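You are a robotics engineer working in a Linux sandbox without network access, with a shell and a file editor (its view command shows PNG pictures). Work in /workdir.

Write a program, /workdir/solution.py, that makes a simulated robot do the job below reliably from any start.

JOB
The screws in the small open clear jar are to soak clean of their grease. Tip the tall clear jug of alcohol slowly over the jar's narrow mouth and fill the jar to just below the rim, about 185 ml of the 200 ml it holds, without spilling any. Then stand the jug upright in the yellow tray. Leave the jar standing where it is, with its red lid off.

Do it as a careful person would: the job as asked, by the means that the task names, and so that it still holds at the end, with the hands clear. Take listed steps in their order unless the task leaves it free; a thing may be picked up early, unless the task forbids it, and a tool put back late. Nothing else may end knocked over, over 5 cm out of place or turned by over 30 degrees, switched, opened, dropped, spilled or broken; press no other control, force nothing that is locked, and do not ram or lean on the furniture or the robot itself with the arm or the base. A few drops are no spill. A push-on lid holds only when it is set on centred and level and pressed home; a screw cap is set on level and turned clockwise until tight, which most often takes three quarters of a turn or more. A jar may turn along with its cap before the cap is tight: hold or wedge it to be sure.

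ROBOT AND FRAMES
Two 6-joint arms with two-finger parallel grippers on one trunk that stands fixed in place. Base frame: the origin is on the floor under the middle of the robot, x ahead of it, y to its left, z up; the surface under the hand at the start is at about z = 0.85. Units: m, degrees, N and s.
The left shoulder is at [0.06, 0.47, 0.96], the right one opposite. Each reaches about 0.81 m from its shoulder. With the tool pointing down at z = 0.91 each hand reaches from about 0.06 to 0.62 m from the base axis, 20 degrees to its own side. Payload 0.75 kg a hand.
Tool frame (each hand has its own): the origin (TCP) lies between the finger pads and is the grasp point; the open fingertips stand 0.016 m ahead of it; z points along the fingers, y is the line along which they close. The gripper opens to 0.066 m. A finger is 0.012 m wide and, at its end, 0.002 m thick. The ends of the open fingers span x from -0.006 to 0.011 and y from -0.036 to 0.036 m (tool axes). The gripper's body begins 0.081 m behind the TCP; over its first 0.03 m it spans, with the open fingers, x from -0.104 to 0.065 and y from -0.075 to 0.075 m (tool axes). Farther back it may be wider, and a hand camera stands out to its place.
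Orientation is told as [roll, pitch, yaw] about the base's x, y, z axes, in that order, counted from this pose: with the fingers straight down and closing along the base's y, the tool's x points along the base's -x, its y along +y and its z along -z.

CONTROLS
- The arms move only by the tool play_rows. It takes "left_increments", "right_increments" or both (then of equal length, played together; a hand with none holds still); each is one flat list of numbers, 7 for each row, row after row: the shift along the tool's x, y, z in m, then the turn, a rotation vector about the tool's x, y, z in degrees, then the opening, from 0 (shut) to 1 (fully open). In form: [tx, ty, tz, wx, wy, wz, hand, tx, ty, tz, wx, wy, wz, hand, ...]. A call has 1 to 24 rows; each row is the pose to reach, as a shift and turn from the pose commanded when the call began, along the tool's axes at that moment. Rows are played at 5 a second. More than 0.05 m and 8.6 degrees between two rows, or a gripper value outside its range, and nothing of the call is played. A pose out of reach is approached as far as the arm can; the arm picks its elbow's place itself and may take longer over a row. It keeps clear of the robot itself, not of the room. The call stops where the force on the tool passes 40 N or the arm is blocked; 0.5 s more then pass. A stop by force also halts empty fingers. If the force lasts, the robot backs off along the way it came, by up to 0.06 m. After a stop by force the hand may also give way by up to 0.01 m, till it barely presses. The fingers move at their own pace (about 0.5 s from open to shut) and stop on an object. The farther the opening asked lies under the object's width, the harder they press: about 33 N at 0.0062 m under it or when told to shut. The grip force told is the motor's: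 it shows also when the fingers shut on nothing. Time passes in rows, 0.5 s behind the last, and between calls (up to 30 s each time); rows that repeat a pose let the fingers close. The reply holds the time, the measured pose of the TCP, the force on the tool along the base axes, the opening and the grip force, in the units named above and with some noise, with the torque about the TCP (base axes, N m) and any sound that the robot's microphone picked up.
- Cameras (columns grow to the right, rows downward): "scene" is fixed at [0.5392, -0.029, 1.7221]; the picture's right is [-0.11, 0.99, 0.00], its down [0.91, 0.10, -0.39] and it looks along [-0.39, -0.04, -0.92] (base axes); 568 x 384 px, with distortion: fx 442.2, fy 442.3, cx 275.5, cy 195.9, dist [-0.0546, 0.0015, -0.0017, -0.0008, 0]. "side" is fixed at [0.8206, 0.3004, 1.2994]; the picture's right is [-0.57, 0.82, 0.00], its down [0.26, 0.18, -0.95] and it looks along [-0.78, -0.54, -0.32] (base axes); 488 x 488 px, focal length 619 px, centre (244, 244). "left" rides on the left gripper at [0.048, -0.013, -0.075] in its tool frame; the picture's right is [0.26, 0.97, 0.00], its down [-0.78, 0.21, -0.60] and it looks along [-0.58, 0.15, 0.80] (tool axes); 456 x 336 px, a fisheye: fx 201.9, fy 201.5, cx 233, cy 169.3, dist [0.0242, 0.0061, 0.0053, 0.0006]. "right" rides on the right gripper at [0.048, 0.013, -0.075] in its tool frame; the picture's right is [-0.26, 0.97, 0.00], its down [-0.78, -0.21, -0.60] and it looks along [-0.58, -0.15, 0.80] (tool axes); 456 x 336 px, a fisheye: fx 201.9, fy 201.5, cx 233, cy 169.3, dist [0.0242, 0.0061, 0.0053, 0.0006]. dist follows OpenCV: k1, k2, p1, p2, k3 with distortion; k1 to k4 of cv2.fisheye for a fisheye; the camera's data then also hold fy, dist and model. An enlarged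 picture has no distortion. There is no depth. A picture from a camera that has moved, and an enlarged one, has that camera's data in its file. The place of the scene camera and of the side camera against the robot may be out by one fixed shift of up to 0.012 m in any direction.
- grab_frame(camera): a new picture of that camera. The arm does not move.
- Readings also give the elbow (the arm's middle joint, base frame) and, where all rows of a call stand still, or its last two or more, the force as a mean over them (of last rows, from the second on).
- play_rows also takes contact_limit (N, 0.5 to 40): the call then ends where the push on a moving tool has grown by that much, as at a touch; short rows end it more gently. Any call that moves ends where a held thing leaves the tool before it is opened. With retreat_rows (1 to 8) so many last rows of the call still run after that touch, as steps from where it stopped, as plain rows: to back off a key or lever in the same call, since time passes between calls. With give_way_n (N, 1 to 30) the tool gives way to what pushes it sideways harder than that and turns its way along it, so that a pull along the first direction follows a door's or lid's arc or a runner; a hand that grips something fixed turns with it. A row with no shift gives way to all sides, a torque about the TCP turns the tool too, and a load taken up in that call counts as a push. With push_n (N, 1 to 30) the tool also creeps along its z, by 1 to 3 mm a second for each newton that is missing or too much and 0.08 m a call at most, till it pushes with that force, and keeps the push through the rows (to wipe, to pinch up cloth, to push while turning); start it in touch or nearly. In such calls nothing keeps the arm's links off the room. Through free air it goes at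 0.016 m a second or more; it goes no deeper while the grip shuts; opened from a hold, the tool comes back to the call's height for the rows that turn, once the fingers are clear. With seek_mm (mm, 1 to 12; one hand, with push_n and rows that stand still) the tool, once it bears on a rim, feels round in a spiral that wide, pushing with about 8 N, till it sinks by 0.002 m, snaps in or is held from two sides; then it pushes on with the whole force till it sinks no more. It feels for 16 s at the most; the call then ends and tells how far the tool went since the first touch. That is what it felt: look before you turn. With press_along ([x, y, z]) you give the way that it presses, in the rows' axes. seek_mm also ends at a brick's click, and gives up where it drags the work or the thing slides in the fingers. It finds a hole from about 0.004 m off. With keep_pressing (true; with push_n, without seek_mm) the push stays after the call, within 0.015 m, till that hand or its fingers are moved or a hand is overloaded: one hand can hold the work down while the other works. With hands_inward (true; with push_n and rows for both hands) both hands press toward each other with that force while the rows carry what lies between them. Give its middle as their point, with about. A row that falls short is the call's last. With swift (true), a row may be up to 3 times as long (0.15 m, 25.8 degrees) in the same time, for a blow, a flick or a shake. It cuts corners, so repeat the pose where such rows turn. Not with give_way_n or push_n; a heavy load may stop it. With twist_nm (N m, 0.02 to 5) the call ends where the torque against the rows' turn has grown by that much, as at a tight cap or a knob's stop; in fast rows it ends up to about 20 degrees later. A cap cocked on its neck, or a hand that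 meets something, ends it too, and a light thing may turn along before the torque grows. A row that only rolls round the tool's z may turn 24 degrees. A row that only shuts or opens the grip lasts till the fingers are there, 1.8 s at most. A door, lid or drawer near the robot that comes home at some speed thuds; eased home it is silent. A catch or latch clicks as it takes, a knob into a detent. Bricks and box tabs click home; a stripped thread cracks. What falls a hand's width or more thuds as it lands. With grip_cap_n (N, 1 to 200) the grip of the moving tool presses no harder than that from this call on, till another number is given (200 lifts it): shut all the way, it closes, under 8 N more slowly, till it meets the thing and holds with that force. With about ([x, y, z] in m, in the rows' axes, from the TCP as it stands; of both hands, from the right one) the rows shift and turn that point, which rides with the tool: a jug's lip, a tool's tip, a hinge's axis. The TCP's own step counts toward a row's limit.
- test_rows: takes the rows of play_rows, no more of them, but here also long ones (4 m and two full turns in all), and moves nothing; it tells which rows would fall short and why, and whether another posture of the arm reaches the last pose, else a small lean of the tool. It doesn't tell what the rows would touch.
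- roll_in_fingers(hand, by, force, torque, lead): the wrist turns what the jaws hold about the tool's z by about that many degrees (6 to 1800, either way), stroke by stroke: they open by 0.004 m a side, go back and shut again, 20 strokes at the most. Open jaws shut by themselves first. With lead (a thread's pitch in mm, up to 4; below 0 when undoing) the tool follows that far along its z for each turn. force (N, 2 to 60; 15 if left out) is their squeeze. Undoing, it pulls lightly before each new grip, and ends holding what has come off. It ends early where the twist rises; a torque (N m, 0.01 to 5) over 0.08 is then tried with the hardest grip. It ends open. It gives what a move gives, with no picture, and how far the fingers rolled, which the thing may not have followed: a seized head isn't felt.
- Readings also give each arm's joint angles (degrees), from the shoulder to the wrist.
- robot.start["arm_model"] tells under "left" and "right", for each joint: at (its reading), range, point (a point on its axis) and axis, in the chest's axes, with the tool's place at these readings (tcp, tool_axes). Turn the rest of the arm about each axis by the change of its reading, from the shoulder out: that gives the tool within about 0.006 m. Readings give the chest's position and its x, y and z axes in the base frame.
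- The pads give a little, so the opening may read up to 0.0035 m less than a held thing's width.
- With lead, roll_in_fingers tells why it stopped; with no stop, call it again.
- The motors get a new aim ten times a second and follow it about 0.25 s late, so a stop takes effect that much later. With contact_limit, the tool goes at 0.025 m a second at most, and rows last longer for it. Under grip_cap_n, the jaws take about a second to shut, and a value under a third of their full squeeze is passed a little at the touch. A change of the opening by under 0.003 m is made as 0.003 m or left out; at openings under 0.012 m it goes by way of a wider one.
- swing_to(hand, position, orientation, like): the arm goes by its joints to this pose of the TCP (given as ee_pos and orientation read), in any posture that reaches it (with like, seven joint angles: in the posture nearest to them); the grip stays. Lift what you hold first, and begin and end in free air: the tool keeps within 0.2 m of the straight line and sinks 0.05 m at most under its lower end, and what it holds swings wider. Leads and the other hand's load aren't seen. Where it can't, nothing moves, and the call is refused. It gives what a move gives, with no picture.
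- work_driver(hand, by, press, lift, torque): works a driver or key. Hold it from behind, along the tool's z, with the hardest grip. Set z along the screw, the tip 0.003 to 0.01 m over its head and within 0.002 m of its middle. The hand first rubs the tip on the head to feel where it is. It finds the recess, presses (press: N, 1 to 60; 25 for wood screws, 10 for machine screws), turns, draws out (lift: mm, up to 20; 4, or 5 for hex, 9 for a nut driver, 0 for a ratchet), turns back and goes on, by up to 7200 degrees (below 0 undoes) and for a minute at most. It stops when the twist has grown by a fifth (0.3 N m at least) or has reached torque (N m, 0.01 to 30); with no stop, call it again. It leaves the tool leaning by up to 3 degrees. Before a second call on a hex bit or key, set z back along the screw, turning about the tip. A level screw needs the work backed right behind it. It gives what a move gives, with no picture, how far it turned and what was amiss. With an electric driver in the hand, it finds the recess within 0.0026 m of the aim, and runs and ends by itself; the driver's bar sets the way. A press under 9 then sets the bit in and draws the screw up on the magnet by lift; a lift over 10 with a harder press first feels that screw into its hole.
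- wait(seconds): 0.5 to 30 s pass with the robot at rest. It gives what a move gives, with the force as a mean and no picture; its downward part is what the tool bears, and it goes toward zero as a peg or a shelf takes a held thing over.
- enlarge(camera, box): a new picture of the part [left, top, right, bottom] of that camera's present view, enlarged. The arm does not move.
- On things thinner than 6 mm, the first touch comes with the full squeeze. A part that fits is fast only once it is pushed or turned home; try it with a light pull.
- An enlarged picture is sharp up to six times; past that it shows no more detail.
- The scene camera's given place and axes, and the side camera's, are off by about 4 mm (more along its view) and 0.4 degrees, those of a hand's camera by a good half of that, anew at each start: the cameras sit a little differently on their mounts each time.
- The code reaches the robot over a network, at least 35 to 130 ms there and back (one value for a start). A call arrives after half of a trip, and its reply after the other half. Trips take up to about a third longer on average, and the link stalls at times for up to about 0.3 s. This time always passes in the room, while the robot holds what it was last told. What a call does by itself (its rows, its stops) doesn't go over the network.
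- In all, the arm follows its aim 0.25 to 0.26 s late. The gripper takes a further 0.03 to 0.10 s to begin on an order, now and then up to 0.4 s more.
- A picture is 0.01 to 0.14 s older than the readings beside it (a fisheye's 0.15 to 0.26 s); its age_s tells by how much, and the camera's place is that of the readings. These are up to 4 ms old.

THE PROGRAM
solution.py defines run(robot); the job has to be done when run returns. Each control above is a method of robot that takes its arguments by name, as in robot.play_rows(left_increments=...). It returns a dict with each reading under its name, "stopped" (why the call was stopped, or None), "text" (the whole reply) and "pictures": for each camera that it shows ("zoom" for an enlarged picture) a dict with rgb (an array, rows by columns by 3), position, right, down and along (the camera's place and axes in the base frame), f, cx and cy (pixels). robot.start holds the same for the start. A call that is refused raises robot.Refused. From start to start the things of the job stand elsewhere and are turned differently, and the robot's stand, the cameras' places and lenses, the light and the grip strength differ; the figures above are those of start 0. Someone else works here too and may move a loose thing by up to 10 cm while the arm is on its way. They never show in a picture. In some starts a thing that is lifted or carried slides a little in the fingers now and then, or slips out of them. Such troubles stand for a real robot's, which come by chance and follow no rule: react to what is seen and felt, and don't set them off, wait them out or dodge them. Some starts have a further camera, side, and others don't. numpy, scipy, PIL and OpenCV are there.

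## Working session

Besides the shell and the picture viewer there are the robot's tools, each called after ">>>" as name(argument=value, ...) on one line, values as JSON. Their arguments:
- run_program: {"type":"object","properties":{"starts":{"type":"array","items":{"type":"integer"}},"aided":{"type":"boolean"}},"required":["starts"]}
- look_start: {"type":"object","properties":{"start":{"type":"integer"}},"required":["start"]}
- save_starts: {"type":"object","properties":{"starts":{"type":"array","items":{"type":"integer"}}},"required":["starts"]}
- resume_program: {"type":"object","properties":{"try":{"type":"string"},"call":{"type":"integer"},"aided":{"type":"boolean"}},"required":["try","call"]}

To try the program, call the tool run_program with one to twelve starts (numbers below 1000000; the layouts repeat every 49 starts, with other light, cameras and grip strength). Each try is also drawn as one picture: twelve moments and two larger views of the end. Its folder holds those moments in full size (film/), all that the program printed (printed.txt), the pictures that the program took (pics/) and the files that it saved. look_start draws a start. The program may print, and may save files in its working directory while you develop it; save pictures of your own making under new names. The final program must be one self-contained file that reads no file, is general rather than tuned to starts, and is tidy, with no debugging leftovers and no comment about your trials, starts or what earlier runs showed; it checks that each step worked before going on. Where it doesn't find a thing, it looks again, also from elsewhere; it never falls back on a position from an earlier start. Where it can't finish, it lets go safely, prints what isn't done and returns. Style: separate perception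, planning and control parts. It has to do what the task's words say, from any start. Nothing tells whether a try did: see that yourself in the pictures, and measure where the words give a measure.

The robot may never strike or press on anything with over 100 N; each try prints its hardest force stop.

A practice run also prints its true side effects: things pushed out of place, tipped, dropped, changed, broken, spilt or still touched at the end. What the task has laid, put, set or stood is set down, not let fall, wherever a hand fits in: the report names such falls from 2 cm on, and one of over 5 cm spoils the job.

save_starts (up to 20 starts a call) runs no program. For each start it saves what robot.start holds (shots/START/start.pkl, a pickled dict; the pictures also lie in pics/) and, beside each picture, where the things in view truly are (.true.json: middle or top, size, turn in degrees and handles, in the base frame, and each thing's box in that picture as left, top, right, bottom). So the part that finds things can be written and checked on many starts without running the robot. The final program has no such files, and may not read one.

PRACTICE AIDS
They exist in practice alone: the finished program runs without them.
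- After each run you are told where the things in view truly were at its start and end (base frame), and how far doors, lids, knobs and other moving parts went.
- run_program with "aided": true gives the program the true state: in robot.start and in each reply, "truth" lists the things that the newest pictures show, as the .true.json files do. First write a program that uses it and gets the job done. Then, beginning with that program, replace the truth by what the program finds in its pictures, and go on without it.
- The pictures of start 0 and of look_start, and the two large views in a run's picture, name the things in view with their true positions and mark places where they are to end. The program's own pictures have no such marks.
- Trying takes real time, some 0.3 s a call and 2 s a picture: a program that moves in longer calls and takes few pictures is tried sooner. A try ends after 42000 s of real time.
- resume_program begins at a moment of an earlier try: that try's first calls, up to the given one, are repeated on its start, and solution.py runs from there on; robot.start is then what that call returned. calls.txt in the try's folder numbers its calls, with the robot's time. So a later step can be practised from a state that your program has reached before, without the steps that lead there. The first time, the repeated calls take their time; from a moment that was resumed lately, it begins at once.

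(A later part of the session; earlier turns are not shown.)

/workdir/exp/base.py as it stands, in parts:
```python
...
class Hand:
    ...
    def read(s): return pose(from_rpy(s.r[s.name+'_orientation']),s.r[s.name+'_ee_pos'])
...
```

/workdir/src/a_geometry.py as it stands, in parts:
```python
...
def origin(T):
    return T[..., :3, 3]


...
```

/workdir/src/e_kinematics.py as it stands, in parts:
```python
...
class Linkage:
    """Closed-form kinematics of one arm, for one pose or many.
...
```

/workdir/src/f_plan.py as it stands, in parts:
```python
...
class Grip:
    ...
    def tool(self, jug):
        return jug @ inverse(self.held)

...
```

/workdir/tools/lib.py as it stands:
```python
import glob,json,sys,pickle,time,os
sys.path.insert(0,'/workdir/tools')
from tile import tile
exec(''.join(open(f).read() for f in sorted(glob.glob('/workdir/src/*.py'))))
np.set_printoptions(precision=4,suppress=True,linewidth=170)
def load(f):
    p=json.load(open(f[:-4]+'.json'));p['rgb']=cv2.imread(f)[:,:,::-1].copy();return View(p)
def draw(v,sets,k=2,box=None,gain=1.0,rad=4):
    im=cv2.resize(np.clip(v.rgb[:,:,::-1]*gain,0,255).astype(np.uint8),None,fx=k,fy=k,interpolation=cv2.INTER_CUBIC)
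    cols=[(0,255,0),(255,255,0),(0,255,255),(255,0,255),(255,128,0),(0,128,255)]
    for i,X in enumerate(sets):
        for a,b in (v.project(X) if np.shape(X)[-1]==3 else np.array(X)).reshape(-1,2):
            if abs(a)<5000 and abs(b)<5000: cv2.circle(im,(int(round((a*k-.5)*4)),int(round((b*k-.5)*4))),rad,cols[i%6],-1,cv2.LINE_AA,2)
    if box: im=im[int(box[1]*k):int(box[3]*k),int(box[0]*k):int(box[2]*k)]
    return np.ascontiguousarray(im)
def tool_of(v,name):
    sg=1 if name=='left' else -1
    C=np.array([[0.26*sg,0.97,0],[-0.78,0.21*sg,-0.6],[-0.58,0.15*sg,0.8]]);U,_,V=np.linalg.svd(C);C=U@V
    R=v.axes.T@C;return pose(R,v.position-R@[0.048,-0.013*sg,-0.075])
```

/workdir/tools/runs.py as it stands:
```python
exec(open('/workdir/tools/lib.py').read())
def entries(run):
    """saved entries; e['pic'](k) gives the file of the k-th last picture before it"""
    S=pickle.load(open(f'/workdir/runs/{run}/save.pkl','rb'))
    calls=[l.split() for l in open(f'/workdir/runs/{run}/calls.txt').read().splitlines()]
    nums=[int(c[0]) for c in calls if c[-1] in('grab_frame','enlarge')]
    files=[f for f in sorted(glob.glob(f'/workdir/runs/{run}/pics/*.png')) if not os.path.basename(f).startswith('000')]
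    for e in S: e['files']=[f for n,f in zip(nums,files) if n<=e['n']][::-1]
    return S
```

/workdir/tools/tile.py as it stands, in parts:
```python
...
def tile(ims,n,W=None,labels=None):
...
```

View /workdir/runs/015_start28/film.png

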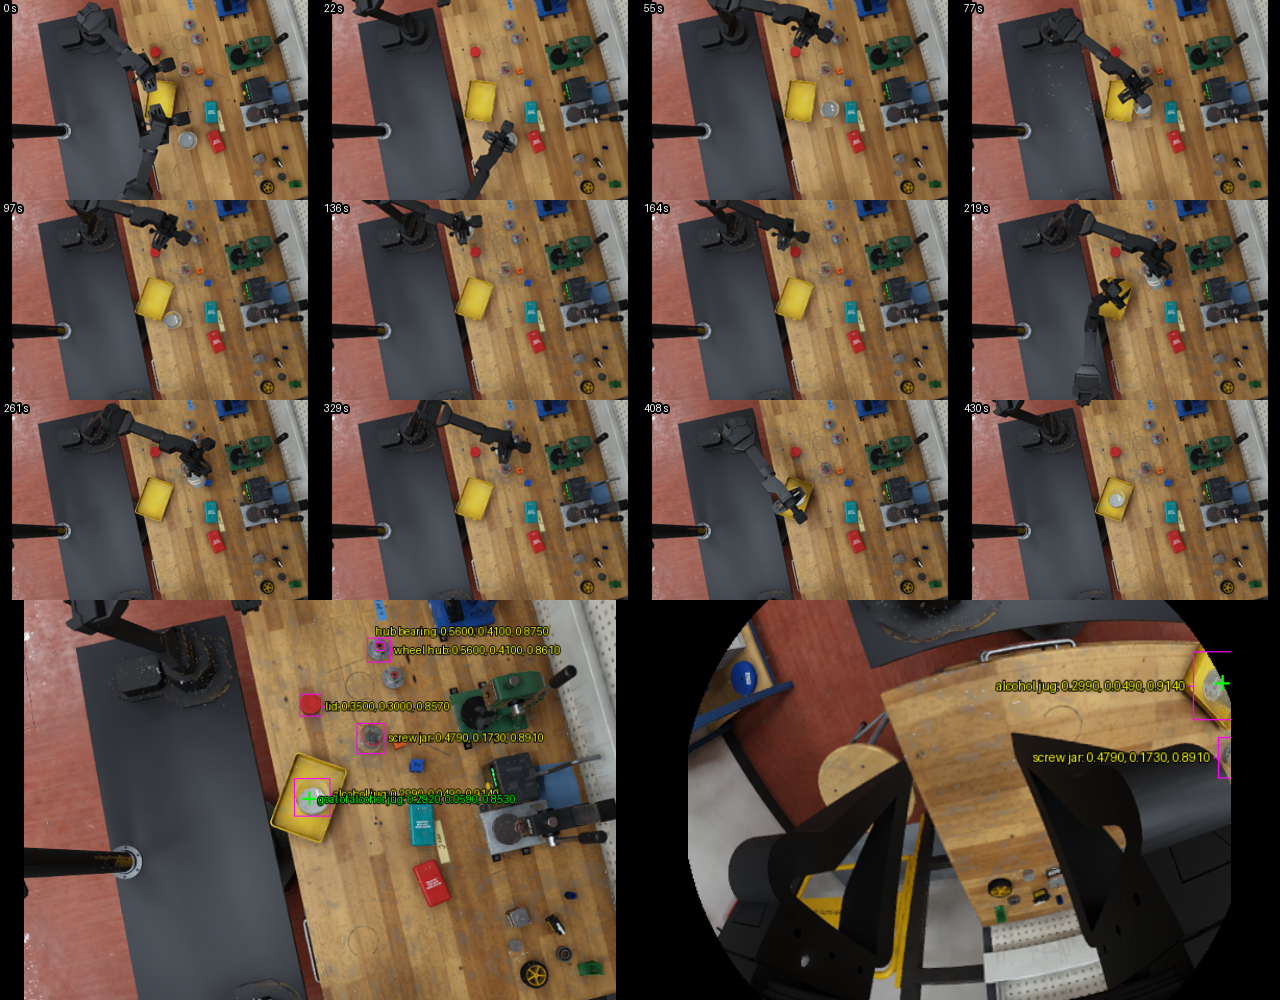

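```bash
cd /workdir; ls runs/015_start28/film; cat > my/z3.py <<'E'
exec(open('tools/runs.py').read())
run='015_start28'
calls=[l.split() for l in open(f'runs/{run}/calls.txt').read().splitlines()]
nums=[int(c[0]) for c in calls if c[-1] in('grab_frame','enlarge')]
files=[f for f in sorted(glob.glob(f'runs/{run}/pics/*.png')) if not os.path.basename(f).startswith('000')]
sel=[(n,f) for n,f in zip(nums,files) if 59<=n<=78]
print([(n,os.path.basename(f)) for n,f in sel])
ims=[];labs=[]
for n,f in sel:
    if n in(59,64,66,71,74,76):
        im=cv2.imread(f)
        if 'scene' in f: im=im[90:290,180:380]
        ims.append(im);labs.append(f'{n} {os.path.basename(f)}')
for f in sorted(glob.glob(f'runs/{run}/film/*'))[3:4]:
    im=cv2.imread(f);h,w=im.shape[:2];ims.append(im[int(.2*h):int(.8*h),int(.3*w):int(.7*w)]);labs.append(os.path.basename(f))
cv2.imwrite('my/a.png',tile(ims,4,400,labs))
S=entries(run);L=Linkage(pickle.load(open('shots/0/start.pkl','rb')),'left')
for e in S:
    if e['kind']=='play' and 57<=e['n']<=62: print(e['n'],origin(L.tool(e['q0'])),origin(L.tool(e['q'])),e['gap'])
    if e['kind']=='track' and 57<=e['n']<=62: print('jug',origin(e['jug']),'tool',origin(e['tool']))
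E
python my/z3.py; grep -n "^ 7[0-9]\.[0-9] " runs/015_start28/log.txt | cut -c1-140 | grep follow;  sed 's/ ([0-9.]*s)$//' runs/015_start28/log.txt | tail -n +255 | grep -v "follow\|track\|fit_jug\|find_tray" | cut -c1-150 | tail -32
```

```text
00_0s.png
01_22s.png
02_55s.png
03_77s.png
04_97s.png
05_136s.png
06_164s.png
07_219s.png
08_261s.png
09_329s.png
10_408s.png
11_430s.png
[(59, '070_left.png'), (64, '077_scene.png'), (65, '078_zoom.png'), (66, '079_zoom.png'), (67, '080_zoom.png'), (68, '081_zoom.png'), (71, '085_left.png'), (74, '089_scene.png'), (75, '090_zoom.png'), (76, '091_zoom.png'), (77, '092_zoom.png'), (78, '093_zoom.png')]
57 [ 0.4057 -0.0495  0.9872] [ 0.4075 -0.0478  0.994 ] 0.005
jug [ 0.4423 -0.0308  1.0142] tool [ 0.4063 -0.0488  0.9948]
jug [ 0.4423 -0.0308  1.0143] tool [ 0.4063 -0.0488  0.9949]
61 [ 0.395  -0.0056  1.0251] [ 0.392  -0.0013  1.0795] 0.0
62 [ 0.392  -0.0013  1.0795] [0.3651 0.0327 1.1428] 0.0
55: 71.0 #55 follow left n 5 err [ 2.6  2.7 -7.6] 1.3 ease 25 z 0.9864 F 11 (0.01s)
57: 72.1 #57 follow left n 2 err [ 1.8  1.7 -0.5] 0.6 ease 23 z 0.9938 F 11 (0.00s)
60: 75.0 #60 follow SETBACK the left arm was stopped (stopped in row 6 (left hand): the held thing left the tool; the commanded pose is now 
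61: 77.2 #61 follow left n 8 err [-0.2 -0.1  8.5] 1.5 ease 32 z 1.0793 F 8 (0.19s)
62: 78.8 #62 follow left n 5 err [0.4 0.2 1.7] 0.4 ease 33 z 1.1426 F 8 (0.11s)
356.6 #282 search_held_jug [-2.2  2.7 -0.5] q 0.56
372.5 #294 take_places yaw 100.0 skew 0 brim 67.8 seen [  7.1 -11.    3.6] [-0.0148  0.0009  0.9999] eye 100 0.29
376.3 #299 measure 1 exp [  1.2   1.2  37.0  60.9] obs [ -7.5  -2.2  24.8  61.2] -> [-12.9  22.0  33.9  61.1] gap 24.9 hand 22.0 above -
380.0 #303 measure 1 exp [  1.5   1.3  22.6  62.1] obs [ -0.5  -2.1  16.3  63.1] -> [ -0.1  -0.8  17.5  62.6] gap 5.4 hand -0.5 above -7.2
381.9 #307 measure 1 exp [  1.6  -0.4  13.8  64.1] obs [ -1.0  -2.8  11.6  65.1] -> [ -0.5  -1.9  12.0  64.6] gap 1.5 hand 0.5 above -5.8
381.9 #307 plan_portion V 134 brim 67.8 start 64.6 peak 80.1 rows 19 amount 66
386.7 #312 jar_content expected 186 seen 182 level 4.5 clear -0.01
386.7 #313 tilt after 69.1
399.9 #319 newly_yellow 0.00000
408.2 #324 newly_yellow 0.00000
423.4 #335 let_go 
423.4 #335 set_down at [287.   61.6 976.3] vs plan [-2.4 -3.8  1.5]
428.5 #341 survey jug [295.1  58.1 970. ] jar [475.5 183.  917. ] tray [289.3  65.8 880. ]
428.5 #341 end real 17544
```

View /workdir/my/a.png

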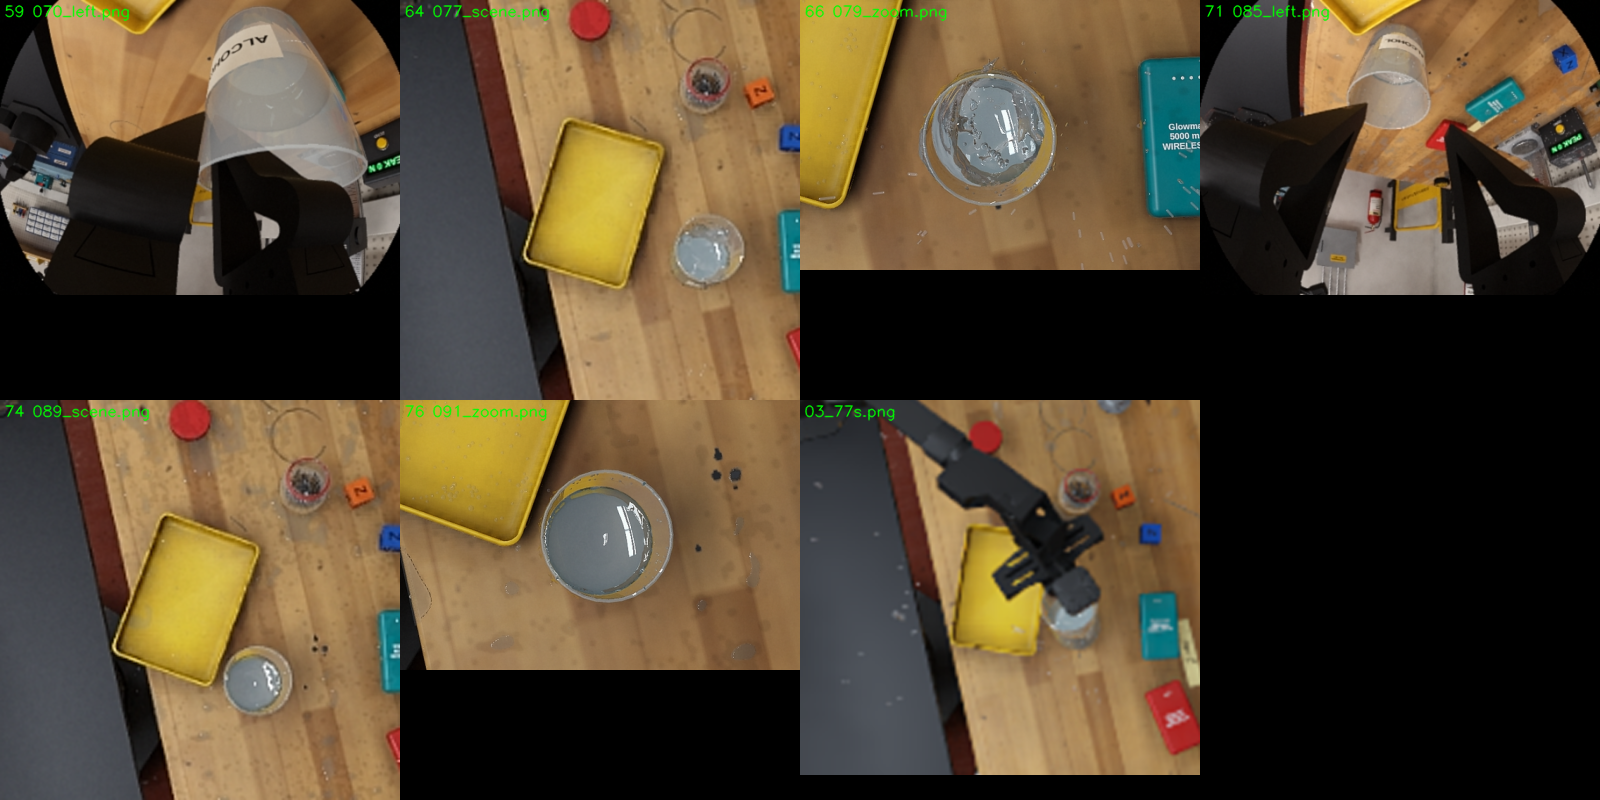

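```bash
cd /workdir; ls; ls src old exp my tools | head -120; wc -l src/*; cp -r src old/src_015; cat tools/build.sh
```

```text
exp
my
old
pics
runs
shots
solution.py
src
start0
tools
exp:
base.py
dev.py
dev2.py
dev3.py
e1.py
e2.py
e3.py
e4.py
e5.py
e6.py
sweep1.py

my:
a.png
lags.pkl
levels.pkl
lv.py
lv2.py
lv3.py
m1.png
m2.png
o1.txt
o2.txt
t1.py
t10.py
t11.py
t12.py
t13.py
t14.py
t2.py
t3.py
t4.py
t5.py
t6.py
t7.py
t8.py
t9.py
u1.py
u2.py
u3.py
u4.py
u5.py
v1.py
v2.py
v3.py
v4.py
v5.py
w1.py
w2.py
w3.py
w4.py
w5.py
w6.py
w7.py
wet.py
wet2.py
wet3.py
x1.py
x2.py
x3.py
x4.py
x5.py
x6.py
x7.py
y1.py
y2.py
z1.py
z2.py
z3.py

old:
src1
src_010
src_011
src_012

src:
a_geometry.py
b_fit.py
c_bench.py
d_liquid.py
e_kinematics.py
f_plan.py
g_arm.py
h_survey.py
i_carry.py
j_pour.py
k_job.py

tools:
build.sh
ed.py
lib.py
list.py
mont.py
pic.py
runs.py
tile.py
zooms.py
  141 src/a_geometry.py
  253 src/b_fit.py
  115 src/c_bench.py
   91 src/d_liquid.py
   98 src/e_kinematics.py
  397 src/f_plan.py
  137 src/g_arm.py
   65 src/h_survey.py
  199 src/i_carry.py
  227 src/j_pour.py
   90 src/k_job.py
 1813 total
#!/bin/bash
# usage: build.sh [extra files]
cd /workdir; python - "$@" <<'P'
import sys,glob
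parts=[open(f).read().strip('\n') for f in sorted(glob.glob('src/*.py'))+sys.argv[1:]]
open('solution.py','w').write('\n\n\n'.join(parts)+'\n')
compile(open('solution.py').read(),'solution.py','exec')
P
```

```bash
cd /workdir; cat src/a_*.py src/b_*.py src/c_*.py src/d_*.py
```

```text
"""Fill the screw jar with alcohol from the jug, then stand the jug in the yellow tray.

The jug is too wide for the gripper, so one hand pinches its wall at the rim and pours over the opposite side,
while the other hand's camera watches the lip and the level in the jar. Lengths are in metres, angles in degrees
unless noted, and poses are 4 x 4 matrices in the base frame.
"""
import time
from collections import Counter

import cv2
import numpy as np
from scipy.spatial.transform import Rotation

# ================================================================ the things

TABLE_Z = 0.85
JUG_HEIGHT, JUG_RIM_R, JUG_FOOT_R, JUG_WALL = 0.120, 0.042, 0.037, 0.002
JUG_TAPER = (JUG_RIM_R - JUG_FOOT_R) / JUG_HEIGHT
JAR_HEIGHT, JAR_BODY_R, JAR_NECK_R = 0.0825, 0.033, 0.025
RING_HEIGHT, RING_R = 0.067, 0.0265
RING_TO_MOUTH = JAR_HEIGHT - RING_HEIGHT
TRAY_HALF, TRAY_HEIGHT, TRAY_FLOOR = np.array([0.10, 0.07]), 0.030, 0.003

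# ================================================================ geometry

UP = np.array([0.0, 0.0, 1.0])


def norm(v):
    return np.linalg.norm(v, axis=-1)


def dot(a, b):
    return (a * b).sum(-1)


def unit(v):
    v = np.asarray(v, float)
    return v / (norm(v)[..., None] + 1e-12)


def heading(degrees):
    a = np.radians(degrees)
    return np.stack([np.cos(a), np.sin(a), np.zeros_like(a)], -1)


def azimuth(v):
    return np.degrees(np.arctan2(v[..., 1], v[..., 0]))


def wrapped(degrees):
    return (degrees + 180) % 360 - 180


def angle_between(a, b):
    return np.degrees(np.arccos(np.clip(dot(unit(a), unit(b)), -1, 1)))


def turn(axis, degrees):
    vectors = unit(axis) * np.radians(degrees)[..., None]
    return Rotation.from_rotvec(vectors.reshape(-1, 3)).as_matrix().reshape(vectors.shape + (3,))


def turn_onto(a, b):
    """The least rotation that takes direction a to direction b."""
    return turn(np.cross(a, b), angle_between(a, b))


def pose(R, p):
    p = np.asarray(p, float)
    T = np.zeros(np.broadcast_shapes(R.shape[:-2], p.shape[:-1]) + (4, 4))
    T[..., :3, :3], T[..., :3, 3], T[..., 3, 3] = R, p, 1
    return T


def standing(centre, axis=UP):
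    return pose(turn_onto(UP, axis), centre)


def origin(T):
    return T[..., :3, 3]


def axis_of(T):
    return T[..., :3, 2]


def shifted(T, d):
    return pose(T[..., :3, :3], origin(T) + d)


def inverse(T):
    return np.linalg.inv(T)


def apply(T, points):
    """One point or a list of points, carried by one pose or by many."""
    points = np.asarray(points, float)
    moved = np.atleast_2d(points) @ np.swapaxes(T[..., :3, :3], -1, -2) + origin(T)[..., None, :]
    return moved[..., 0, :] if points.ndim == 1 else moved


def blend(A, B, s):
    """Poses at the fractions s of the straight way from A to B."""
    s = np.asarray(s)[:, None]
    w = Rotation.from_matrix(A[:3, :3].T @ B[:3, :3]).as_rotvec()
    return pose(A[:3, :3] @ Rotation.from_rotvec(w * s).as_matrix(), (1 - s) * origin(A) + s * origin(B))


def eased(count):
    """Fractions of a way that starts and ends gently, one a step."""
    return 0.5 - 0.5 * np.cos(np.pi * np.arange(1, count + 1) / count)


def separation(A, B):
    """Distance and angle between poses."""
    cosine = ((A[..., :3, :3] * B[..., :3, :3]).sum((-1, -2)) - 1) / 2
    return norm(origin(A) - origin(B)), np.degrees(np.arccos(np.clip(cosine, -1, 1)))


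def spokes(axis, count, first=(1.0, 0.1, 0.0)):
    """Unit vectors evenly spaced round an axis."""
    a = unit(first - dot(first, axis) * axis)
    t = np.linspace(0, 2 * np.pi, count, endpoint=False)[:, None]
    return np.cos(t) * a + np.sin(t) * np.cross(axis, a)


def mesh(*ranges):
    """All combinations of values from several ranges, one a row."""
    return np.stack(np.meshgrid(*ranges, indexing="ij"), -1).reshape(-1, len(ranges))


def cylinder_points(levels, count=12):
    """Points on circles round the z axis, given as (height, radius)."""
    return np.concatenate([z * UP + r * spokes(UP, count) for z, r in levels])


JUG_POINTS = cylinder_points([(0, JUG_RIM_R), (-JUG_HEIGHT, JUG_FOOT_R)], 16)
JAR_POINTS = cylinder_points([(RING_TO_MOUTH, JAR_NECK_R), (0, 0.028), (-0.017, JAR_BODY_R), (-0.04, JAR_BODY_R),
                              (-RING_HEIGHT, JAR_BODY_R)])


# ================================================================ perception: pictures and outline fits

class View:
    """One picture with its camera model."""

    def __init__(self, picture):
        self.rgb = np.asarray(picture["rgb"], np.float32)
        self.height, self.width = self.rgb.shape[:2]
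        self.position = np.asarray(picture["position"], float)
        self.axes = unit(np.array([picture["right"], picture["down"], picture["along"]], float))
        self.f = np.array([picture["f"], picture.get("fy") or picture["f"]], float)
        self.centre = np.array([picture["cx"], picture["cy"]], float)
        self.dist = picture.get("dist")
        self.fisheye = picture.get("model") == "fisheye"

    def project(self, points):
        c = (np.asarray(points, float) - self.position) @ self.axes.T
        xy, z = c[..., :2], c[..., 2:]
        if self.fisheye:
            r = norm(xy)[..., None] + 1e-12
            a = np.arctan2(r, z)
            k, a2 = self.dist, a * a
            xy = xy / r * a * (1 + a2 * (k[0] + a2 * (k[1] + a2 * (k[2] + a2 * k[3]))))
        else:
            xy = xy / np.maximum(z, 1e-4)
            if self.dist is not None:
                k1, k2, p1, p2, k3 = self.dist
                x, y = np.moveaxis(np.clip(xy, -1.5, 1.5), -1, 0)
                r2 = x * x + y * y
                g = 1 + r2 * (k1 + r2 * (k2 + r2 * k3))
                xy = np.stack([x * g + 2 * p1 * x * y + p2 * (r2 + 2 * x * x),
                               y * g + p1 * (r2 + 2 * y * y) + 2 * p2 * x * y], -1)
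        return xy * self.f + self.centre

    def pose(self):
        return pose(Rotation.from_matrix(self.axes.T).as_matrix(), self.position)

    def doubt(self):
        """How far off a thing's distance and lean (radians) may seem: more so from a hand than from a fixed place."""
        return (0.02, 0.08) if self.fisheye else (0.0, 0.005)

    def at_height(self, point, z):
        """Where the line of sight through a point meets a height."""
        return self.position + (point - self.position) * (z - self.position[2]) / (point[2] - self.position[2])

    def pixels_per_metre(self, point):
        return float(self.f[0] / norm(point - self.position))

    def inside(self, uv, margin=1.0):
        return ((uv > margin) & (uv < np.array([self.width, self.height]) - margin)).all(-1)

    def box_around(self, point, reach):
        """The square of pixels that covers this much to each side of a point, kept inside the picture."""
        half = int(np.clip(reach * self.pixels_per_metre(point), 16, self.height // 2 - 1))
        u, v = np.clip(self.project(point), half, np.array([self.width, self.height]) - half).astype(int)
        return [int(u - half), int(v - half), int(u + half), int(v + half)]

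    def channels(self, blur):
        return np.moveaxis(cv2.GaussianBlur(self.rgb, (0, 0), blur), -1, 0)

    def redness(self):
        r, g, b = self.channels(0.6)
        return np.clip((r - g - np.maximum(g - b, 0)) / (r + g + b + 30), 0, 1)

    def tints(self):
        """How yellow and how blue each pixel is, whatever its brightness."""
        r, g, b = self.channels(0.8) + 8
        return np.dstack([(2 * g - r - b) / (r + g + b), np.log(b / r)])

    def lit(self):
        """1 where the picture shows something other than the black robot or the lens's dark border."""
        brightest = cv2.GaussianBlur(self.rgb.max(-1), (0, 0), 1.0)
        return (brightest > 0.3 * np.percentile(brightest[::4, ::4], 85)).astype(np.float32)


def sample(image, uv):
    """Image values at continuous pixel positions of any shape; zero outside."""
    flat = np.clip(uv.reshape(-1, 2) - 0.5, -9, 9999).astype(np.float32)
    count, width = len(flat), 1024
    flat = np.concatenate([flat, np.zeros((-count % width, 2), np.float32)]).reshape(-1, width, 2)
    values = cv2.remap(image, flat, None, cv2.INTER_LINEAR)
    return values.reshape((-1,) + image.shape[2:])[:count].reshape(uv.shape[:-1] + image.shape[2:])


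def trace(view, points, tangents):
    """Pixel positions and unit normals of a space curve."""
    uv = view.project(points)
    t = unit(view.project(points + 1e-4 * tangents) - uv)
    return uv, np.stack([t[..., 1], -t[..., 0]], -1)


def fit_outline(view, guess, curves, evidence, widths, doubt):
    """Pulls a thing's outline onto the picture; returns its pose and the evidence at each point of the outline.

    curves(pose) gives points and tangents, evidence(uv, normals) a number from 0 to 1 for each place. widths are
    the capture ranges in pixels, coarse to fine; doubt is that about the guess's place, lean and spin (radians).
    """
    def beside(uv, normals, offsets):
        return evidence(uv[:, None] + normals[:, None] * offsets[:, None], normals[:, None])

    x, T = np.zeros(6), guess
    prior = 1 / np.repeat(doubt, [3, 2, 1]) ** 2
    for width in np.repeat(widths, 4):
        points, tangents = curves(T)
        uv, normals = trace(view, points, tangents)
        offsets = np.linspace(-2.5, 2.5, 21) * width
        pull = beside(uv, normals, offsets) ** 2 * np.exp(-0.5 * (offsets / width) ** 2)
        miss = (pull * offsets).sum(1) / (pull.sum(1) + 1e-9)
        weight = pull.max(1) / (0.5 * width + 0.5) ** 2
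        slope = dot(view.project(points[:, None] + 1e-4 * np.eye(3)) - uv[:, None], normals[:, None]) / 1e-4
        J = np.hstack([slope, np.cross(points - origin(T), slope)])
        x += np.linalg.solve(J.T * weight @ J + np.diag(prior), 1.3 * J.T @ (weight * miss) - prior * x)
        T = pose(cv2.Rodrigues(x[3:])[0] @ guess[:3, :3], origin(guess) + x[:3])
    return T, beside(*trace(view, *curves(T)), np.array([-0.7, 0, 0.7]) * widths[-1]).max(1)


def placed_scores(view, placed, tangents, evidence):
    """The mean evidence for each of many placings of one curve."""
    return np.concatenate([evidence(*trace(view, part, tangents)).mean(1)
                           for part in np.array_split(placed, 1 + len(placed) // 2000)])


def distinct_best(scores, places, count, apart):
    """Indices of the highest scores whose places lie apart."""
    scores, found = scores.ravel().copy(), []
    for _ in range(count):
        found.append(int(scores.argmax()))
        scores[norm(places - places[found[-1]]) <= apart] = -np.inf
    return found


def sight_grid(view, point, across, along, step):
    """Shifts of a point, finely spaced across the line of sight and coarsely along it."""
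    sight = unit(point - view.position)
    s = np.arange(-int(across / step), int(across / step) + 1) * step
    grid = mesh(s, s, np.arange(-int(along / step / 4), int(along / step / 4) + 1) * step * 4)
    return grid[norm(grid[:, :2]) <= across] @ np.array([*spokes(sight, 4, view.axes[0])[:2], sight])


# ================================================================ perception: the jar, by the red ring on its neck

def ring_curve(ring):
    s = spokes(axis_of(ring), 72)
    return origin(ring) + RING_R * s, np.cross(axis_of(ring), s)


def ring_evidence(view, scale, blur=0.0):
    """By how much a thin line is redder than both its sides."""
    red = cv2.GaussianBlur(view.redness(), (0, 0), max(blur, 0.1))
    half = max(0.0035 * scale, 2.0) + blur

    def evidence(uv, normals):
        sides = np.maximum(sample(red, uv + half * normals), sample(red, uv - half * normals))
        return np.tanh(np.maximum(sample(red, uv) - sides, 0) / 0.08)
    return evidence


def fit_ring(view, guess, across=0.0, along=0.0, lean=0.003):
    """The ring's pose near a guess, and the share of the ring that is seen."""
    if across:
        step = max(0.002, across / 22)
        scale = view.pixels_per_metre(origin(guess))
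        points, tangents = ring_curve(guess)
        shifts = sight_grid(view, origin(guess), across, along, step)
        scores = placed_scores(view, points[::2] + shifts[:, None], tangents[::2],
                               ring_evidence(view, scale, 0.4 * step * scale))
        guess = shifted(guess, shifts[scores.argmax()])
    scale = view.pixels_per_metre(origin(guess))
    widths = np.maximum(np.array([0.003, 0.002, 0.0015]) * scale, 1.0)
    ring, seen = fit_outline(view, guess, ring_curve, ring_evidence(view, scale), widths,
                             (max(along, 0.01), lean, lean))
    return ring, float((seen > 0.4).mean())


# ================================================================ perception: the jug, by its outline

def jug_curves(view, jug):
    """The jug's rim (both edges, or its silhouette from the side), its two sides and the near edge of its foot.

    Each curve runs so that its normal in the picture points away from the jug's wall.
    """
    eye, centre, axis = view.position, origin(jug), axis_of(jug)
    above = (eye - centre) @ axis
    out = unit(eye - centre - above * axis)
    side = np.cross(axis, out)
    graze = np.arccos(np.clip((JUG_RIM_R + above * JUG_TAPER) / ((eye - centre) @ out + 1e-9), -1, 0.98))
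    if view.fisheye or above > 0.45 * norm(eye - centre):
        s = spokes(axis, 48, out)
        points = [centre + JUG_RIM_R * s, centre + (JUG_RIM_R - JUG_WALL) * s]
        tangents = [np.cross(s, axis), np.cross(axis, s)]
    else:
        a = np.linspace(-1.1, 1.1, 32)[:, None]
        s = np.sin(a) * side - np.copysign(np.cos(a), above) * out
        points, tangents = [centre + JUG_RIM_R * s], [np.cross(s, axis) * np.copysign(1, above)]
    depth = np.linspace(0.04, 0.96, 18)[:, None] * JUG_HEIGHT
    for sign in (1, -1):
        n = np.cos(graze) * out + sign * np.sin(graze) * side
        points.append(centre - depth * axis + (JUG_RIM_R - depth * JUG_TAPER) * n)
        tangents.append(np.tile(-sign * (axis + JUG_TAPER * n), (len(depth), 1)))
    a = np.linspace(-0.85, 0.85, 16)[:, None] * graze
    n = np.cos(a) * out + np.sin(a) * side
    points.append(centre - (JUG_HEIGHT - 0.001) * axis + JUG_FOOT_R * n)
    tangents.append(np.cross(n, axis))
    return np.concatenate(points), np.concatenate(tangents)


def jug_evidence(view, blur=0.7):
    """Colour steps across a curve, where the side towards the jug's wall is not the black robot."""
    image = np.log(cv2.GaussianBlur(view.rgb, (0, 0), blur) + 20)
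    tint = image - 0.6 * image.mean(-1, keepdims=True)
    lit = view.lit()

    def step(uv, way):
        return norm(sample(tint, uv + blur * way) - sample(tint, uv - blur * way))

    def evidence(uv, normals):
        edge = np.maximum(step(uv, normals) - step(uv, normals[..., ::-1] * [1, -1]), 0)
        return edge / (edge + 0.04) * sample(lit, uv - 1.5 * normals) * view.inside(uv, 2)
    return evidence


def refine_jug(view, guesses, doubt=(0.006, 0.08, 0.08)):
    """The best of the fits from several guesses, and the share of the outline that it finds."""
    evidence = jug_evidence(view)
    widths = np.maximum(np.array([0.002, 0.001, 0.0005]) * view.pixels_per_metre(origin(guesses[0])), 0.8)
    fits = [fit_outline(view, guess, lambda T: jug_curves(view, T), evidence, widths, doubt)
            for guess in guesses]
    jug, seen = max(fits, key=lambda fit: fit[1].mean())
    return jug, float(seen.mean())


def fit_jug(view, guess, across=0.01, along=0.01, lean=0.1):
    """The jug's pose (origin in the middle of its rim) within some distance of a guess, and the fit's quality."""
    step = max(0.0015, across / 16)
    coarse = jug_evidence(view, max(0.7, 0.5 * step * view.pixels_per_metre(origin(guess))))
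    points, tangents = jug_curves(view, guess)
    shifts = sight_grid(view, origin(guess), across, along, step)
    scores = placed_scores(view, points[::2] + shifts[:, None], tangents[::2], coarse)
    return refine_jug(view, shifted(guess, shifts[distinct_best(scores, shifts, 4, 0.005)]),
                      (max(along, 0.01), lean, lean))


def search_held_jug(view, jug, pinch):
    """The held jug after it may have turned about the pinch or slid along its own axis."""
    angles = np.linspace(-9, 9, 7)
    moves = mesh(angles, angles, angles[::2], np.arange(0, 37, 4.0))
    turns = Rotation.from_rotvec(moves[:, :3] @ jug[:3, :3].T, degrees=True).as_matrix()
    changes = pose(turns, pinch - turns @ pinch - turns @ axis_of(jug) * moves[:, 3:] / 1000)
    points, tangents = jug_curves(view, jug)
    scores = placed_scores(view, apply(changes, points[::2]), tangents[::2], jug_evidence(view, 2.0))
    return refine_jug(view, [jug, *(changes[distinct_best(scores, moves, 5, 6.1)] @ jug)])


# ================================================================ perception: the bench as a whole

CELL = 0.0025
BENCH_X, BENCH_Y = np.arange(0.12, 0.72, CELL), np.arange(-0.62, 0.62, CELL)
BENCH_SHAPE = (len(BENCH_X), len(BENCH_Y))
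BENCH_CELLS = mesh(BENCH_X, BENCH_Y, [0.0])


def from_above(view, image, z):
    """An image laid out on the level plane at height z over the bench."""
    return sample(image, view.project(BENCH_CELLS + z * UP).reshape(BENCH_SHAPE + (2,)))


def disc(radius, hole=-1.0):
    s = np.arange(-round(radius / CELL), round(radius / CELL) + 1) * CELL
    r = np.hypot(*np.meshgrid(s, s))
    return ((r <= radius) & (r >= hole)).astype(np.float32)


def mean_under(image, kernel):
    return cv2.filter2D(image, -1, kernel / np.abs(kernel).sum(), borderType=cv2.BORDER_CONSTANT)


def best_cells(scores, z, count):
    return BENCH_CELLS[distinct_best(scores, BENCH_CELLS, count, 0.05)] + z * UP


def tints_against_wood(view):
    """The picture's tints, less those of the bench top, which is what most of the bench shows."""
    tints = view.tints()
    top = (from_above(view, view.lit(), TABLE_Z) > 0.99) & (BENCH_X[:, None] > 0.27)
    return tints - np.median(from_above(view, tints, TABLE_Z)[top], 0) if top.any() else tints


def jar_candidates(view):
    """Places where the picture shows something like a thin red ring at the jar's height."""
    z = TABLE_Z + RING_HEIGHT
    thin = cv2.morphologyEx(from_above(view, view.redness(), z), cv2.MORPH_TOPHAT, np.uint8(disc(0.006)))
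    return best_cells(mean_under(np.tanh(thin / 0.06), disc(RING_R + 0.002, RING_R - 0.002)), z, 3)


def jug_candidates(view):
    """Places of the jug's rim where the picture shows a light grey patch as wide as its liquid."""
    yellow, blue = np.moveaxis(tints_against_wood(view), -1, 0)
    brightness = view.rgb.mean(-1)
    light = np.clip(4 * brightness / np.percentile(brightness, 75) - 1.8, 0, 1)
    grey = np.exp(-((blue - 0.8) / 0.45) ** 2 - (yellow / 0.12) ** 2) * light
    return best_cells(mean_under(from_above(view, np.float32(grey), TABLE_Z + 0.045), disc(0.034)),
                      TABLE_Z + JUG_HEIGHT, 5)


def tray_curves(eye, tray):
    """The tray's four sides: at the rim, or at the foot where a side faces the eye. Normals point outwards."""
    points, tangents = [], []
    for out in heading(np.arange(0.0, 360, 90)):
        along = np.cross(out, UP)
        reach, length = np.abs(out[:2]) @ TRAY_HALF, np.abs(along[:2]) @ TRAY_HALF - 0.015
        facing = apply(inverse(tray), eye) @ out > reach + 0.02
        middle = (reach - 0.003) * out - TRAY_HEIGHT * UP if facing else reach * out
        points.append(middle + np.linspace(-length, length, 20)[:, None] * along)
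        tangents.append(np.tile(along, (20, 1)))
    return apply(tray, np.concatenate(points)), np.concatenate(tangents) @ tray[:3, :3].T


def yellowness(view):
    """1 where the picture is as yellow as the tray, -1 where it is not, 0 where the robot is in the way."""
    return np.float32(np.tanh((tints_against_wood(view)[..., 0] - 0.07) / 0.04)) * view.lit()


def find_tray(view):
    """The tray's pose (origin in the middle of its rim), and the share of its outline that is seen."""
    yellow, z = yellowness(view), TABLE_Z + TRAY_HEIGHT
    layout = np.ascontiguousarray(from_above(view, yellow, z - 0.005)[::2, ::2])
    cells = BENCH_CELLS.reshape(BENCH_SHAPE + (3,))[::2, ::2] + z * UP
    s = np.arange(-28, 29) * 2 * CELL
    lit, fits = view.lit(), []

    def evidence(uv, normals):
        inner, outer = uv - 1.5 * normals, uv + 1.5 * normals
        step = np.maximum(sample(yellow, inner), 0) - np.maximum(sample(yellow, outer), 0)
        return np.clip(step, 0, 1) * (0.3 + 0.7 * sample(lit, outer)) * view.inside(uv, 3)

    for yaw in np.arange(0.0, 180, 6):
        beyond = (np.abs(mesh(s, s, [0.0]) @ turn(UP, yaw))[:, :2] - TRAY_HALF).max(1).reshape(len(s), len(s))
        scores = mean_under(layout, np.float32(2.0 * (beyond < 0) - 1.0 * (beyond < 0.015)))
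        centre = cells.reshape(-1, 3)[scores.argmax()]
        widths = np.maximum(np.array([0.006, 0.003, 0.002]) * view.pixels_per_metre(centre), 1.0)
        fits.append(fit_outline(view, pose(turn(UP, yaw), centre), lambda T: tray_curves(view.position, T), evidence,
                                widths, (0.004, 0.01, 0.05)))
    tray, seen = max(fits, key=lambda fit: fit[1].mean())
    return tray, float((seen > 0.25).mean())


def newly_yellow(before, now):
    """The area of the bench that has turned yellow between two pictures of a fixed camera."""
    old, new = (np.uint8(from_above(view, yellowness(view), TABLE_Z + 0.02) > 0.5) for view in (before, now))
    return float((new > cv2.dilate(old, np.uint8(disc(0.008)))).sum() * CELL ** 2)


class Clutter:
    """How far each place on the bench lies from anything but bare bench top, the jug and the jar aside."""

    def __init__(self, view, jug, jar):
        yellow, blue = np.moveaxis(tints_against_wood(view), -1, 0)
        bare = np.float32((np.abs(yellow) < 0.075) & (np.abs(blue) < 0.5)) * view.lit()
        for outline in (apply(standing(jug), 1.1 * JUG_POINTS), apply(standing(jar), 1.1 * JAR_POINTS)):
            cv2.fillConvexPoly(bare, cv2.convexHull(np.int32(view.project(outline))), 1.0)
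        bare = cv2.medianBlur(np.uint8(from_above(view, bare, TABLE_Z + 0.01) > 0.5), 7)
        self.distance = cv2.distanceTransform(np.pad(bare, 1), cv2.DIST_L2, 5)[1:-1, 1:-1] * CELL

    def room(self, points):
        cells = (points[..., :2] - [BENCH_X[0], BENCH_Y[0]]) / CELL + 0.5
        return sample(self.distance, cells[..., ::-1])


# ================================================================ perception: the liquid

JUG_DEPTH = 0.116
JUG_ML_PER_M3 = 1.06e6


def jug_bore(depth):
    """The jug's inner radius at a depth below its rim."""
    return JUG_RIM_R - JUG_WALL - JUG_TAPER * depth


def jug_volume(depth):
    """Millilitres in the upright jug when the surface lies at this depth below the rim."""
    a, b = jug_bore(depth), jug_bore(JUG_DEPTH)
    return JUG_ML_PER_M3 * np.pi * (JUG_DEPTH - depth) * (a * a + a * b + b * b) / 3


def jug_holds(tilt):
    """Millilitres that the jug holds below its lip at a tilt."""
    depth = (np.arange(100) + 0.5) / 100 * JUG_DEPTH
    r = jug_bore(depth)
    a = np.clip((jug_bore(0) - depth / np.tan(np.radians(np.asarray(tilt))[..., None])) / r, -1, 1)
    return JUG_ML_PER_M3 * JUG_DEPTH * (r * r * (np.arccos(a) - a * np.sqrt(1 - a * a))).mean(-1)


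TILTS = np.arange(87.0, 20.0, -1.0)
HELD_AT_TILTS = jug_holds(TILTS)


def tilt_holding(volume):
    """The tilt at which this much liquid just reaches the lip."""
    return float(np.interp(volume, HELD_AT_TILTS, TILTS))


def jug_surface(view, jug):
    """The depth of the liquid's surface below the standing jug's rim, and how clearly its edge shows."""
    depths = np.arange(0.025, 0.108, 0.0005)
    image = np.log(view.channels(0.8)[0] + 20)
    s = spokes(axis_of(jug), 90)
    points = origin(jug) - depths[:, None, None] * axis_of(jug) + jug_bore(depths)[:, None, None] * s
    uv, normals = trace(view, points, np.cross(s, axis_of(jug)))
    darker_inside = sample(image, uv + 1.2 * normals) - sample(image, uv - 1.2 * normals)
    scores = (np.tanh(darker_inside / 0.06) * sample(view.lit(), uv)).mean(1)
    return float(depths[scores.argmax()]), float(scores.max())


JAR_ML = 200.0
LEVEL_STEP = 0.0005
LEVELS = np.arange(0.004 - RING_HEIGHT, RING_TO_MOUTH + 1e-6, LEVEL_STEP)


def jar_bore(level):
    """The jar's inner radius at a height above its ring."""
    return np.interp(level, [-0.018, -0.002], [JAR_BODY_R - 0.002, JAR_NECK_R - 0.002])


JAR_VOLUMES = JAR_ML * np.cumsum(jar_bore(LEVELS) ** 2) / np.sum(jar_bore(LEVELS) ** 2)


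def unrest(views):
    """From 0 to 1, how much each pixel changes over pictures taken one after another from the same place."""
    frames = np.array([np.log(cv2.GaussianBlur(view.rgb, (0, 0), 1.2) + 20) for view in views])
    frames -= np.median(frames - frames[0], axis=(1, 2), keepdims=True)
    spread = norm(frames.std(0))
    slope = norm(norm(np.stack(np.gradient(frames.mean(0), axis=(0, 1)), -1)))
    change = (spread / (3 * np.median(spread) + 0.3 * slope)) ** 2
    return np.float32(change / (1 + change))


def jar_content(views, ring, expected, doubt):
    """Millilitres in the jar, and how clearly that shows, from quick pictures taken just after pouring.

    The liquid is as clear as the jar, but its surface still ripples while all else stands still.
    """
    view, up = views[0], axis_of(ring)
    moving, clear = unrest(views), np.float32(view.redness() < 0.25)
    away = unit(np.cross(up, np.cross(origin(ring) - view.position, up)))
    heights = LEVELS[0] + np.arange(-16, len(LEVELS) + 16) * LEVEL_STEP
    window, scores = np.linspace(1, 0.2, 16), 0
    for side in (1, -1):
        wall = side * jar_bore(heights)[:, None, None] * (turn(up, np.linspace(-70, 70, 57)) @ away)
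        uv = view.project(origin(ring) + heights[:, None, None] * up + wall)
        weights = sample(clear, uv)
        sums = [(sample(moving, uv) * weights).mean(1), weights.mean(1) + 1e-3]
        below, above = (np.divide(*(np.convolve(s, kernel, "valid") for s in sums))
                        for kernel in (np.append(np.zeros(17), window), np.append(window[::-1], np.zeros(17))))
        scores = scores + side * (below - above) / 2
    scores = cv2.GaussianBlur(scores, (0, 0), 2.5).ravel()
    best = (scores - 0.01 * ((JAR_VOLUMES - expected) / doubt) ** 2).argmax()
    return float(JAR_VOLUMES[best]), float(scores[best])
```

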